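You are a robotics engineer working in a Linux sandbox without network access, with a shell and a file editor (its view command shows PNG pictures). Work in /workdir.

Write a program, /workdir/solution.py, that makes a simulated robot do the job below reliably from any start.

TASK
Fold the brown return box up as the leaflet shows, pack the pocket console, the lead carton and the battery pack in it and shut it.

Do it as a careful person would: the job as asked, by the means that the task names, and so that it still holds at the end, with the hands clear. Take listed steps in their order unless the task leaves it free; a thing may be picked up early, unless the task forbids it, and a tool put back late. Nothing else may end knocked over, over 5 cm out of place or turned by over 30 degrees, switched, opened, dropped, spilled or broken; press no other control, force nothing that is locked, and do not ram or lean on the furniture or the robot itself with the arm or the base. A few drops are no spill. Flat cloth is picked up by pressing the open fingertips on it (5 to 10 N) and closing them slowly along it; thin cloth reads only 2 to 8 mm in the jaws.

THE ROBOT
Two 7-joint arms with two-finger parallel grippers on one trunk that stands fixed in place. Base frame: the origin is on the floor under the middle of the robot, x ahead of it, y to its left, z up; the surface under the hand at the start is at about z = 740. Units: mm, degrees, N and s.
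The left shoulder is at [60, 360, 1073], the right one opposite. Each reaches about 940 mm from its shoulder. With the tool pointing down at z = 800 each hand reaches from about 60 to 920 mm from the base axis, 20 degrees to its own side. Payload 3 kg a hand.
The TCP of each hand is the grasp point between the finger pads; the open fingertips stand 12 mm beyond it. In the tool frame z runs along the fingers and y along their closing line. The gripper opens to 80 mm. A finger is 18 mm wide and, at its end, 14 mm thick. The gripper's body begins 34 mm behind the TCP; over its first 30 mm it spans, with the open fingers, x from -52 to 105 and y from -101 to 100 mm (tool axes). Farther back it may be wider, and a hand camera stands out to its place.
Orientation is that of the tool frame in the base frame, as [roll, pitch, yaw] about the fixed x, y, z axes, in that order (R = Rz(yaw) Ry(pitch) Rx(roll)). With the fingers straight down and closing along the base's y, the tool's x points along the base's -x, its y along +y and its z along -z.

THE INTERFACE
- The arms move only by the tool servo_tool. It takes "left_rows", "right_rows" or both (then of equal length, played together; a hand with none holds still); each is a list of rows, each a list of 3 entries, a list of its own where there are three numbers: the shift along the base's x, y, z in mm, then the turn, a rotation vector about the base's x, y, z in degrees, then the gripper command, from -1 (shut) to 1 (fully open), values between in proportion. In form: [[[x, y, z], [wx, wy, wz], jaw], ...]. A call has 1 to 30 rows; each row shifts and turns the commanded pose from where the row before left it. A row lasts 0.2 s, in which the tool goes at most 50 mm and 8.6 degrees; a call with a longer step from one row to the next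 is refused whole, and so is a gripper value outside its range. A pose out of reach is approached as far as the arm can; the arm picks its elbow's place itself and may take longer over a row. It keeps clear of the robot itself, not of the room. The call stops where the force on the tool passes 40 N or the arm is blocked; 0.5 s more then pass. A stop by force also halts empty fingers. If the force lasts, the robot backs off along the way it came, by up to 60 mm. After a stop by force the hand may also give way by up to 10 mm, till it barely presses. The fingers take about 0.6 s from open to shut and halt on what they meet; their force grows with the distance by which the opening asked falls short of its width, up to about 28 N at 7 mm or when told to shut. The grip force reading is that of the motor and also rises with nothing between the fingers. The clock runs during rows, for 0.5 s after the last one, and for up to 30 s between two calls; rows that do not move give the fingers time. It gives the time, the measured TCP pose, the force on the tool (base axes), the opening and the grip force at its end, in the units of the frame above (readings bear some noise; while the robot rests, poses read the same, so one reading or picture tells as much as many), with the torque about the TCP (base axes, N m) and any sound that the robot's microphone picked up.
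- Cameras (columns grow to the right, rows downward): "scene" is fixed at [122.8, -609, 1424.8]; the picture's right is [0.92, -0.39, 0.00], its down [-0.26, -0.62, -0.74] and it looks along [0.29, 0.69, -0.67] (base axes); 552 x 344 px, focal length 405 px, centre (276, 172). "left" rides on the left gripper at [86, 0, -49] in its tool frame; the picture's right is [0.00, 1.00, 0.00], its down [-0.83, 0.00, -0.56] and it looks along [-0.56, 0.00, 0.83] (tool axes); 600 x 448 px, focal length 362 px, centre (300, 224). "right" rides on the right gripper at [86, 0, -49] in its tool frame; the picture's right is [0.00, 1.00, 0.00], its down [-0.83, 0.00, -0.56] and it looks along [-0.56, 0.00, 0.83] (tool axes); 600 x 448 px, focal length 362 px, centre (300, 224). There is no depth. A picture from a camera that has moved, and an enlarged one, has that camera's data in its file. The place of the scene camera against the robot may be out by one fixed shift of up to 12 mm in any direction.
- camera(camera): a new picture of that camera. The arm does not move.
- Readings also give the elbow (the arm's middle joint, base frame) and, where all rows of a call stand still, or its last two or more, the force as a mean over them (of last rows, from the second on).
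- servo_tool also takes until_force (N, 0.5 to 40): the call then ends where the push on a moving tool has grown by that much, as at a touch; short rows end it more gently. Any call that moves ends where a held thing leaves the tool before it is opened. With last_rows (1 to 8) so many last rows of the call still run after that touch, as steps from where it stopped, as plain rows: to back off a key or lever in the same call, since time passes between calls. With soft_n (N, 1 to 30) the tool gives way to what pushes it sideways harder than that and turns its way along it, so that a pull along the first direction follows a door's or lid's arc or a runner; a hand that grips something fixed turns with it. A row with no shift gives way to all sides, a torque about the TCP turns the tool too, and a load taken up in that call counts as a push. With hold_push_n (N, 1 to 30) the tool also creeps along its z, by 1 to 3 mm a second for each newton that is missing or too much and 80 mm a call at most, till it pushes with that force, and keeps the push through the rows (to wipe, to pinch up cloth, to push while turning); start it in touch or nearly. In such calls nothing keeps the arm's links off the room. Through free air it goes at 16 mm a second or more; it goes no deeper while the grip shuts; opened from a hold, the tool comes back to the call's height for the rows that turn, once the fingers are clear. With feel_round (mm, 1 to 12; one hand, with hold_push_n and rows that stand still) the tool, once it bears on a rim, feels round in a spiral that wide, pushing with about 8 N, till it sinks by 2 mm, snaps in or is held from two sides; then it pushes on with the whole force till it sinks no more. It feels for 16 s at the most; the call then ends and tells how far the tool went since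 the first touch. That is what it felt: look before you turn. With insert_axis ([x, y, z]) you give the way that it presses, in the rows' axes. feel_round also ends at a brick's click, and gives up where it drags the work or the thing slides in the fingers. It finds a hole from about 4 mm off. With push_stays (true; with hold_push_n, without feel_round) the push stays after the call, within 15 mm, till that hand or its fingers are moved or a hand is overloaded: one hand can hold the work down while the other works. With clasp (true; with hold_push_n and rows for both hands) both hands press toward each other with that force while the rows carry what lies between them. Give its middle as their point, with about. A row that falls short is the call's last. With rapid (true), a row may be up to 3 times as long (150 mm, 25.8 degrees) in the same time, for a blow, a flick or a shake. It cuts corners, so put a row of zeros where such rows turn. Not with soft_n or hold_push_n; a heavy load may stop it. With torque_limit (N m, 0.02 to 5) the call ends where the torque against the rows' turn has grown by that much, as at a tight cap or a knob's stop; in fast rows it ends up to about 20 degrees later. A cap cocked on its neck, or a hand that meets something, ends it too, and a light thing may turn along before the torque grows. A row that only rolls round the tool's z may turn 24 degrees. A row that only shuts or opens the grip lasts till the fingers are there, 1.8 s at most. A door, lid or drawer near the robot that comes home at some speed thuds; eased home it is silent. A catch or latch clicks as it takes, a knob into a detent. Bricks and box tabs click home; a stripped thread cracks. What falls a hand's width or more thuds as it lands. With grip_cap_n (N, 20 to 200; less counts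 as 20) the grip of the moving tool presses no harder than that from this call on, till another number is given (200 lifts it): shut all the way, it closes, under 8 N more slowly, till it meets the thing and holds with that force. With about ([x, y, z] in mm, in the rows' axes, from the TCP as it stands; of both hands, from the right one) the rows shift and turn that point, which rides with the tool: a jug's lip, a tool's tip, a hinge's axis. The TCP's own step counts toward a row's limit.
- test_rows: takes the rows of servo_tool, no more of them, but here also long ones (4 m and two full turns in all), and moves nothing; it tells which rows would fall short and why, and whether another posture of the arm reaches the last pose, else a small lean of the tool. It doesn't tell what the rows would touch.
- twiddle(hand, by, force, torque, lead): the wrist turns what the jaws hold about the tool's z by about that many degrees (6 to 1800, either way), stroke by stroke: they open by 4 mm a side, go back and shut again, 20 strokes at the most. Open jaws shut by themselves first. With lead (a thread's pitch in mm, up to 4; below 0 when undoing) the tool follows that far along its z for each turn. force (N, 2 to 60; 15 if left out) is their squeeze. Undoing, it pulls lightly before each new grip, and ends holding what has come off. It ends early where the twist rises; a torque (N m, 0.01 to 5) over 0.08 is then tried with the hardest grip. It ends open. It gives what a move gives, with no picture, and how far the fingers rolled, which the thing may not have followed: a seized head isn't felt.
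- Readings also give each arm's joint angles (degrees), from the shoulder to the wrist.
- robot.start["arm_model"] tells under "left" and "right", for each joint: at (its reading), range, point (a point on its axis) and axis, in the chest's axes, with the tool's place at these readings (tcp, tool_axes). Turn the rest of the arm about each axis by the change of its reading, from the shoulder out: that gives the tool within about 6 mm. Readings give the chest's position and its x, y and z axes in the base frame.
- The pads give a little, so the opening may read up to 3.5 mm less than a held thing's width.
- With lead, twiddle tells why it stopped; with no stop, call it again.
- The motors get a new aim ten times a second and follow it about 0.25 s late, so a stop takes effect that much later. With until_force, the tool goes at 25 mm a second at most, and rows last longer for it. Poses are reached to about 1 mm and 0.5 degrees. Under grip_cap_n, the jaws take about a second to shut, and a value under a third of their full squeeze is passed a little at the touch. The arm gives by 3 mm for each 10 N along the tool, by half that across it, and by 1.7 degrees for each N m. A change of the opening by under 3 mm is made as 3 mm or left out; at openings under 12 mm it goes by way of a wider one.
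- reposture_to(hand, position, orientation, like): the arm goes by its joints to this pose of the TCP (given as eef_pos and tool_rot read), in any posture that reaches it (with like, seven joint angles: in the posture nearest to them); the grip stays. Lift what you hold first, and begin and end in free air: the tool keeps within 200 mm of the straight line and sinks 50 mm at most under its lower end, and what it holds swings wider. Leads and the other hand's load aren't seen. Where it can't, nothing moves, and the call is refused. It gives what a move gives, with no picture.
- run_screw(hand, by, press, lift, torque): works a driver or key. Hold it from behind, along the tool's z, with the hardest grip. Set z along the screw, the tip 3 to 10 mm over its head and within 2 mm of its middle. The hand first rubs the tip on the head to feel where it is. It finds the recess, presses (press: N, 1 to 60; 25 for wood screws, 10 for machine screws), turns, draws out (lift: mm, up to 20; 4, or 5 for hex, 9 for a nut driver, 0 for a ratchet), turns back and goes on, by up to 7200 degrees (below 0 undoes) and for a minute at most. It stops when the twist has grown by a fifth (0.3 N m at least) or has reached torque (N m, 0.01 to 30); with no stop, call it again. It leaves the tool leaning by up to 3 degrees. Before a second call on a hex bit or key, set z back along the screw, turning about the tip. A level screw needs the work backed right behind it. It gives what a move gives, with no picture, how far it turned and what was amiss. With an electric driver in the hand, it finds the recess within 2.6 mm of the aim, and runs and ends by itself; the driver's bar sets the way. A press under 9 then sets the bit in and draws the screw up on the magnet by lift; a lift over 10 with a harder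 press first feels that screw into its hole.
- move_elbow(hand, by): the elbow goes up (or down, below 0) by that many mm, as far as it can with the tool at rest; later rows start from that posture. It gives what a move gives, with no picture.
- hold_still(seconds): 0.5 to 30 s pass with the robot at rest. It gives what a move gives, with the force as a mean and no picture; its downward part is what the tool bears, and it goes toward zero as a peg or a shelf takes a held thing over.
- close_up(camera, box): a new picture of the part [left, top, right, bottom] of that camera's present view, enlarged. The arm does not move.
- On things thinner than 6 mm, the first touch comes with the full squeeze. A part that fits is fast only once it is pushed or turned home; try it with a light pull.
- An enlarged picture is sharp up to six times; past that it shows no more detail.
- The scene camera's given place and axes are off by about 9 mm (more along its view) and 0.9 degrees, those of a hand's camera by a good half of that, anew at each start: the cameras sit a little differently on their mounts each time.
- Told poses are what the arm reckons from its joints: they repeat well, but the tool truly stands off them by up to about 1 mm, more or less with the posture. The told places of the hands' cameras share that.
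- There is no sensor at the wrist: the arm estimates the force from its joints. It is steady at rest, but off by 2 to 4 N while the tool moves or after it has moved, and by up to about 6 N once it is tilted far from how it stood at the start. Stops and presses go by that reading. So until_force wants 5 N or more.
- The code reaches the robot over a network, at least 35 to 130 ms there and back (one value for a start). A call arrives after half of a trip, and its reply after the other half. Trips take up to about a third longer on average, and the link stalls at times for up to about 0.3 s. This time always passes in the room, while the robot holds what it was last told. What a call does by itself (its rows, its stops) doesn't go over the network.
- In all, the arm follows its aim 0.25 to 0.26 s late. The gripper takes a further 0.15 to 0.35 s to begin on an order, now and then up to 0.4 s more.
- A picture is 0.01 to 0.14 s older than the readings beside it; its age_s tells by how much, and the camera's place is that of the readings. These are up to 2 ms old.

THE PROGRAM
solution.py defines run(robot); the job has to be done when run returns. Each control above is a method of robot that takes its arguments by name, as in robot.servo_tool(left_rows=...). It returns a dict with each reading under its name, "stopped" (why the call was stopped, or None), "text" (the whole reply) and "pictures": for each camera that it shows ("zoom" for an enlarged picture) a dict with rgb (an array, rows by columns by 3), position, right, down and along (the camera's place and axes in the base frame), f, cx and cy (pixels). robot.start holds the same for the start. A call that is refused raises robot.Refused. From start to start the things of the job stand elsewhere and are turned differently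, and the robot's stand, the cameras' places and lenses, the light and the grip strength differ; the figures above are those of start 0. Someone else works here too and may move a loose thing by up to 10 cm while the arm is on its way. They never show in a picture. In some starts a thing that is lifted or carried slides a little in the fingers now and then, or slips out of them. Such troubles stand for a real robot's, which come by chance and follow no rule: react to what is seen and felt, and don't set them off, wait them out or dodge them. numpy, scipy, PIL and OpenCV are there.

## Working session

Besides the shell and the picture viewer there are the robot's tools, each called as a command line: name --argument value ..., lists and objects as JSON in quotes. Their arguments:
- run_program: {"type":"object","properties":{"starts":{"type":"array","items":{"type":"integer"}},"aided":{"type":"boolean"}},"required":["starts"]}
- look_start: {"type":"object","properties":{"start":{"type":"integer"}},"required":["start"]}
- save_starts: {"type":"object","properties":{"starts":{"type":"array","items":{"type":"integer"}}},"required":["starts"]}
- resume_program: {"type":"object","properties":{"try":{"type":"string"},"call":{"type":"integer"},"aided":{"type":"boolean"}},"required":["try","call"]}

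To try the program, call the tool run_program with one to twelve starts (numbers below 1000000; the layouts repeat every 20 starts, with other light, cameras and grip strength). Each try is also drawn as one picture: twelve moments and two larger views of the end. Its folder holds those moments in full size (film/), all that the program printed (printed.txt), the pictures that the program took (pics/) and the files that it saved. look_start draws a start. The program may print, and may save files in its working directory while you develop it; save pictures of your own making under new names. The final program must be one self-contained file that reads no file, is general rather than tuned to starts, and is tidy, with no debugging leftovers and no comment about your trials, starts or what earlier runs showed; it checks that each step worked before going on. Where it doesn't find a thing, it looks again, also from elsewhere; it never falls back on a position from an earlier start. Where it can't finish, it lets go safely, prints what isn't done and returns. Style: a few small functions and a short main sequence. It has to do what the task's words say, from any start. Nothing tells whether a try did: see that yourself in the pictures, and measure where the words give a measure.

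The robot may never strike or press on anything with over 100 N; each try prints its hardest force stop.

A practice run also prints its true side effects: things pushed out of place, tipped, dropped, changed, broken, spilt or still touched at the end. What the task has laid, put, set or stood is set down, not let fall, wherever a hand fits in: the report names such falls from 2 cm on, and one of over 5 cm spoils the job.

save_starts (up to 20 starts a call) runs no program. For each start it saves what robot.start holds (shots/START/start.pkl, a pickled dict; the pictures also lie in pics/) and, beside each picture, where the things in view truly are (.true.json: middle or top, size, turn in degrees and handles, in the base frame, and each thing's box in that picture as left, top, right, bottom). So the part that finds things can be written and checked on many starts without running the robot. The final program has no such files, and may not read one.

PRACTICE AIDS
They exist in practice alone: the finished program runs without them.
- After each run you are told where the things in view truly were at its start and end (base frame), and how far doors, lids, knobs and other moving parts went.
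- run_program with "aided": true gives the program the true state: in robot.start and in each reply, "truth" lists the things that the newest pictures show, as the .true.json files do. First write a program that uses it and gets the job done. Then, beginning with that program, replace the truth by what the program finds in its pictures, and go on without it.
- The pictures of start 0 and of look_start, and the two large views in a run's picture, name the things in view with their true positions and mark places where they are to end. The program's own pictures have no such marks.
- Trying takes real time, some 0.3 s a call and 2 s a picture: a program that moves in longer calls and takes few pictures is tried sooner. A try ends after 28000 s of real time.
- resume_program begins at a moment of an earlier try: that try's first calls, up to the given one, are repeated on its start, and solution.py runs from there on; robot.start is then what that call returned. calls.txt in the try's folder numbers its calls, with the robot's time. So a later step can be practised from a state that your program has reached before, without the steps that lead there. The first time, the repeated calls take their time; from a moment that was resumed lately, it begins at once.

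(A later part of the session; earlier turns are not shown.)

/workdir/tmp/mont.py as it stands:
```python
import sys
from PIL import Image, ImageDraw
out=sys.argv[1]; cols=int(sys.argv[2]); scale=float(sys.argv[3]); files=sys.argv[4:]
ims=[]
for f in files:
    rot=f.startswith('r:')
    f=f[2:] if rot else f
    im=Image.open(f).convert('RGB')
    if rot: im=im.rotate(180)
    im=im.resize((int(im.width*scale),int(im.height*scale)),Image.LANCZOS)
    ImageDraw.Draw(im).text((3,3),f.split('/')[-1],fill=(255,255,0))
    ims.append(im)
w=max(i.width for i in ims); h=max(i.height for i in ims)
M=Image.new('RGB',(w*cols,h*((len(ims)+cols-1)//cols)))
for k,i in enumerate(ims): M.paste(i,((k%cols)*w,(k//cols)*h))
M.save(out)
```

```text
truly, at the start (base frame, mm): brown return box middle [435.0, 158.0, 741.0], turned 14.0 degrees; pocket console middle [562.0, -93.0, 757.0], turned 165.0 degrees; brown return box inside top [435.0, 160.0, 743.0], turned 14.0 degrees; lead carton middle [534.0, -179.0, 758.0], turned 158.0 degrees; battery pack middle [508.0, -260.0, 756.0], turned 168.0 degrees; order board middle [537.0, -170.0, 744.0], turned 162.0 degrees; brown return box right side middle [554.0, 188.0, 741.0], turned to -0.0 degrees (shut 90.0, open 0.0); brown return box right back ear middle [529.0, 287.0, 741.0], turned to 0.0 degrees (shut 90.0, open 0.0); brown return box back wall middle [410.0, 258.0, 741.0], turned to -0.0 degrees (shut 90.0, open 0.0); brown return box right front ear middle [579.0, 89.0, 741.0], turned to -0.0 degrees (shut 90.0, open 0.0); brown return box front wall middle [461.0, 59.0, 741.0], turned to -0.0 degrees (shut 90.0, open 0.0); brown return box right lid wing middle [494.0, 382.0, 741.0], turned to 0.0 degrees (shut 90.0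, open 0.0); brown return box wall top middle [468.0, 31.0, 741.0], turned to -0.0 degrees (shut 90.0, open 0.0); brown return box lid middle [387.0, 352.0, 741.0], turned to -0.0 degrees (shut 90.0, open 0.0); brown return box inner wall middle [475.0, 4.0, 741.0], turned to 0.0 degrees (shut 90.0, open 0.0); yellow cloth middle [799.0, -263.0, 766.0], its own corners [[800.0, -281.0, 741.0], [791.0, -158.0, 741.0], [777.0, -343.0, 755.0], [820.0, -377.0, 741.0]], 20% lying open
truly, at the end (base frame, mm): brown return box middle [494.0, 141.0, 741.0], turned 6.0 degrees; brown return box inside top [493.0, 143.0, 743.0], turned 6.0 degrees; brown return box wall top middle [501.0, 68.0, 793.0], turned to 87.8 degrees (shut 90.0, open 0.0); brown return box lid middle [493.0, 148.0, 790.0], turned to 94.1 degrees (shut 90.0, open 0.0); brown return box front wall middle [501.0, 65.0, 767.0], turned to 89.4 degrees (shut 90.0, open 0.0); brown return box inner wall middle [500.0, 72.0, 768.0], turned to 91.4 degrees (shut 90.0, open 0.0); order board middle [537.0, -170.0, 744.0], turned 162.0 degrees; brown return box lid flap middle [500.0, 76.0, 767.0], turned to 85.7 degrees (shut 90.0, open 0.0); brown return box back wall middle [486.0, 218.0, 767.0], turned to 87.6 degrees (shut 90.0, open 0.0); brown return box left lid wing middle [401.0, 137.0, 771.0], turned to 89.3 degrees (shut 90.0, open 0.0); brown return box right lid wing middle [585.0, 154.0, 771.0], turned to 89.4 degrees (shut 90.0, open 0.0); brown return box left side middle [397.0, 132.0, 767.0], turned to 89.5 degrees (shut 90.0, open 0.0); brown return box right side middle [590.0, 150.0, 767.0], turned to 89.5 degrees (shut 90.0, open 0.0); yellow cloth middle [799.0, -263.0, 766.0], its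 own corners [[800.0, -281.0, 741.0], [791.0, -158.0, 741.0], [777.0, -343.0, 755.0], [820.0, -377.0, 741.0]], 20% lying open; box leaflet middle [866.0, 178.0, 873.0], turned -86.0 degrees
truly, parts that move: brown return box right side turns from 90 (shut) to 0 (open) degrees: -0 at the start, -0 to 153.9 on the way, 89.5 at the end; brown return box right back ear turns from 90 (shut) to 0 (open) degrees: 0 at the start, -54.7 to 144 on the way, 89.6 at the end; brown return box back wall turns from 90 (shut) to 0 (open) degrees: -0 at the start, -2 to 90.5 on the way, 87.6 at the end; brown return box right front ear turns from 90 (shut) to 0 (open) degrees: -0 at the start, -55.8 to 145 on the way, 89.6 at the end; brown return box front wall turns from 90 (shut) to 0 (open) degrees: -0 at the start, -0.4 to 90.5 on the way, 89.4 at the end; brown return box right lid wing turns from 90 (shut) to 0 (open) degrees: 0 at the start, 0 to 158.4 on the way, 89.4 at the end; brown return box wall top turns from 90 (shut) to 0 (open) degrees: -0 at the start, -0.1 to 92 on the way, 87.8 at the end; brown return box lid turns from 90 (shut) to 0 (open) degrees: -0 at the start, -0.6 to 94.1 on the way, 94.1 at the end
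The box is folded, packed and shut.

start 110: the program ran to its end; ended at 959 s after 454 calls; force stops 1, the hardest at 40 N; side effects: none; picture: runs/149_start110/film.png
truly, at the start (base frame, mm): brown return box middle [516.0, 75.0, 741.0], turned -23.0 degrees; pocket console middle [592.0, -257.0, 757.0], turned 128.0 degrees; brown return box inside top [517.0, 77.0, 743.0], turned -23.0 degrees; lead carton middle [518.0, -309.0, 758.0], turned 121.0 degrees; battery pack middle [448.0, -357.0, 756.0], turned 131.0 degrees; brown return box back wall middle [556.0, 169.0, 741.0], turned to -0.0 degrees (shut 90.0, open 0.0); brown return box right back ear middle [668.0, 121.0, 741.0], turned to 0.0 degrees (shut 90.0, open 0.0); brown return box right side middle [629.0, 27.0, 741.0], turned to 0.0 degrees (shut 90.0, open 0.0); brown return box lid middle [594.0, 259.0, 741.0], turned to 0.0 degrees (shut 90.0, open 0.0); brown return box left back ear middle [443.0, 216.0, 741.0], turned to 0.0 degrees (shut 90.0, open 0.0); brown return box right lid wing middle [698.0, 218.0, 741.0], turned to 0.0 degrees (shut 90.0, open 0.0); brown return box left side middle [404.0, 123.0, 741.0], turned to 0.0 degrees (shut 90.0, open 0.0); brown return box front wall middle [476.0, -19.0, 741.0], turned to -0.0 degrees (shut 90.0, open 0.0); brown return box right front ear middle [589.0, -67.0, 741.0], turned to -0.0 degrees (shut 90.0, open 0.0); brown return box wall top middle [465.0, -46.0, 741.0], turned to -0.0 degrees (shut 90.0, open 0.0); brown return box left lid wing middle [492.0, 305.0, 741.0], turned to 0.0 degrees (shut 90.0, open 0.0)
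truly, at the end (base frame, mm): brown return box middle [526.0, 66.0, 741.0], turned 7.0 degrees; brown return box inside top [525.0, 67.0, 743.0], turned 7.0 degrees; brown return box wall top middle [534.0, -7.0, 792.0], turned to 93.3 degrees (shut 90.0, open 0.0); brown return box lid middle [525.0, 73.0, 790.0], turned to 94.0 degrees (shut 90.0, open 0.0); brown return box front wall middle [534.0, -11.0, 767.0], turned to 89.5 degrees (shut 90.0, open 0.0); brown return box inner wall middle [533.0, -4.0, 767.0], turned to 85.9 degrees (shut 90.0, open 0.0); brown return box lid flap middle [533.0, 1.0, 767.0], turned to 85.7 degrees (shut 90.0, open 0.0); brown return box back wall middle [517.0, 143.0, 767.0], turned to 87.6 degrees (shut 90.0, open 0.0); brown return box left lid wing middle [434.0, 60.0, 771.0], turned to 92.1 degrees (shut 90.0, open 0.0); brown return box right lid wing middle [617.0, 81.0, 771.0], turned to 89.0 degrees (shut 90.0, open 0.0); order board middle [526.0, -303.0, 744.0], turned 125.0 degrees; brown return box left side middle [430.0, 55.0, 767.0], turned to 89.6 degrees (shut 90.0, open 0.0); brown return box right side middle [622.0, 77.0, 767.0], turned to 89.6 degrees (shut 90.0, open 0.0); box leaflet middle [887.0, 43.0, 873.0], turned -91.0 degrees
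truly, parts that move: brown return box back wall turns from 90 (shut) to 0 (open) degrees: -0 at the start, -3.5 to 90.5 on the way, 87.6 at the end; brown return box right back ear turns from 90 (shut) to 0 (open) degrees: 0 at the start, -54.8 to 145.2 on the way, 89.4 at the end; brown return box right side turns from 90 (shut) to 0 (open) degrees: 0 at the start, 0 to 153.9 on the way, 89.6 at the end; brown return box lid turns from 90 (shut) to 0 (open) degrees: 0 at the start, -1.7 to 94 on the way, 94 at the end; brown return box left back ear turns from 90 (shut) to 0 (open) degrees: 0 at the start, -27.4 to 145.2 on the way, 89.4 at the end; brown return box right lid wing turns from 90 (shut) to 0 (open) degrees: 0 at the start, 0 to 158.9 on the way, 89 at the end; brown return box left side turns from 90 (shut) to 0 (open) degrees: 0 at the start, 0 to 147.6 on the way, 89.6 at the end; brown return box front wall turns from 90 (shut) to 0 (open) degrees: -0 at the start, -0.1 to 90.5 on the way, 89.5 at the end
The box is folded, packed and shut.
```

```bash
cd /workdir; cmp solution.py runs/149_start101/solution.py && echo "solution.py is the file that was run"; cat tmp/last.py; python3 tmp/last.py $(for i in 101 102 103 104 105 106 107 108 109 110; do echo 149_start$i; done); ls -l tmp/m.png; grep -n "open(\|pickle\|truth\|sys\.\|/workdir" solution.py; grep -H "" runs/149_start*/printed.txt | cut -c1-170
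```

```text
solution.py is the file that was run
import sys,glob
# the last left picture of the open box, and the last left picture
out=[]
for run in sys.argv[1:]:
    fs=sorted(glob.glob(f'/workdir/runs/{run}/pics/*_left.png')); out+=fs[-2:]
print(*out)
/workdir/runs/149_start101/pics/489_left.png /workdir/runs/149_start101/pics/520_left.png /workdir/runs/149_start102/pics/526_left.png /workdir/runs/149_start102/pics/559_left.png /workdir/runs/149_start103/pics/573_left.png /workdir/runs/149_start103/pics/605_left.png /workdir/runs/149_start104/pics/472_left.png /workdir/runs/149_start104/pics/504_left.png /workdir/runs/149_start105/pics/459_left.png /workdir/runs/149_start105/pics/492_left.png /workdir/runs/149_start106/pics/475_left.png /workdir/runs/149_start106/pics/507_left.png /workdir/runs/149_start107/pics/504_left.png /workdir/runs/149_start107/pics/535_left.png /workdir/runs/149_start108/pics/511_left.png /workdir/runs/149_start108/pics/543_left.png /workdir/runs/149_start109/pics/479_left.png /workdir/runs/149_start109/pics/512_left.png /workdir/runs/149_start110/pics/473_left.png /workdir/runs/149_start110/pics/507_left.png
-rw-r--r-- 1 agent agent 796501 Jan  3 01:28 tmp/m.png
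runs/149_start101/printed.txt:The box is folded, packed and shut.
runs/149_start102/printed.txt:The box is folded, packed and shut.
runs/149_start103/printed.txt:The box is folded, packed and shut.
runs/149_start104/printed.txt:The box is folded, packed and shut.
runs/149_start105/printed.txt:The box is folded, packed and shut.
runs/149_start106/printed.txt:The box is folded, packed and shut.
runs/149_start107/printed.txt:Looking again: a move was stopped: stopped in row 4 (right hand): the held thing left the tool; the commanded pose is now the measured one
runs/149_start107/printed.txt:The box is folded, packed and shut.
runs/149_start108/printed.txt:The box is folded, packed and shut.
runs/149_start109/printed.txt:The box is folded, packed and shut.
runs/149_start110/printed.txt:The box is folded, packed and shut.
```

```bash
cd /workdir; python3 tmp/mont.py tmp/m149.png 4 0.75 $(python3 tmp/last.py $(for i in 101 102 103 104 105 106 107 108 109 110; do echo 149_start$i; done)); ls -l tmp/m149.png
```

```text
-rw-r--r-- 1 agent agent 3694240 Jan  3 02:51 tmp/m149.png
```

View /workdir/tmp/m149.png

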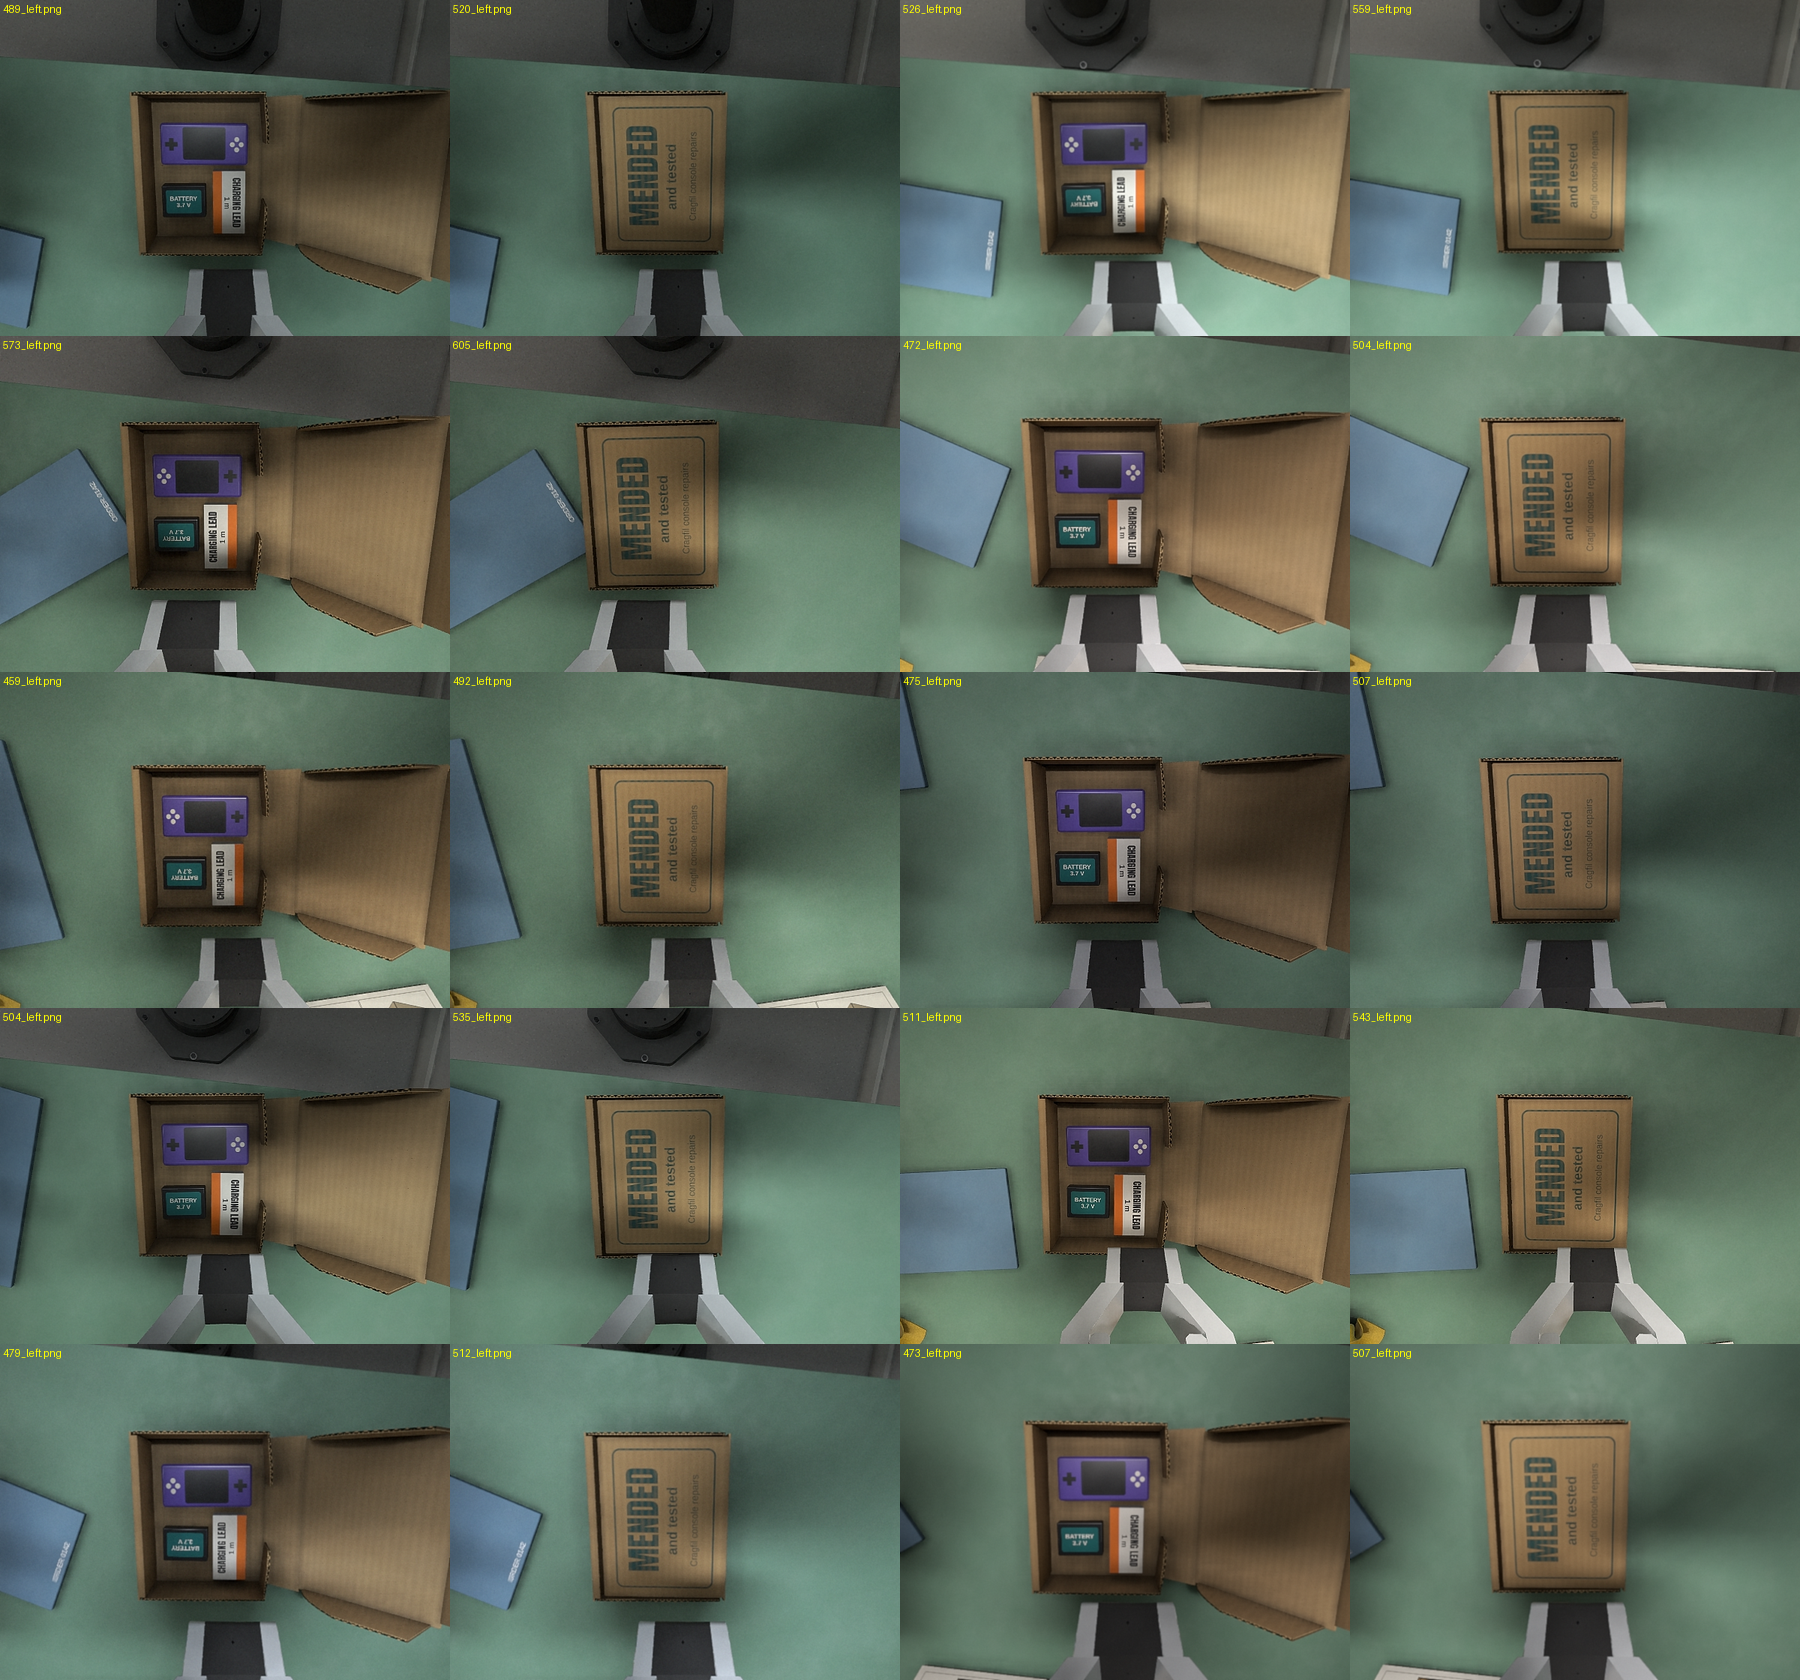

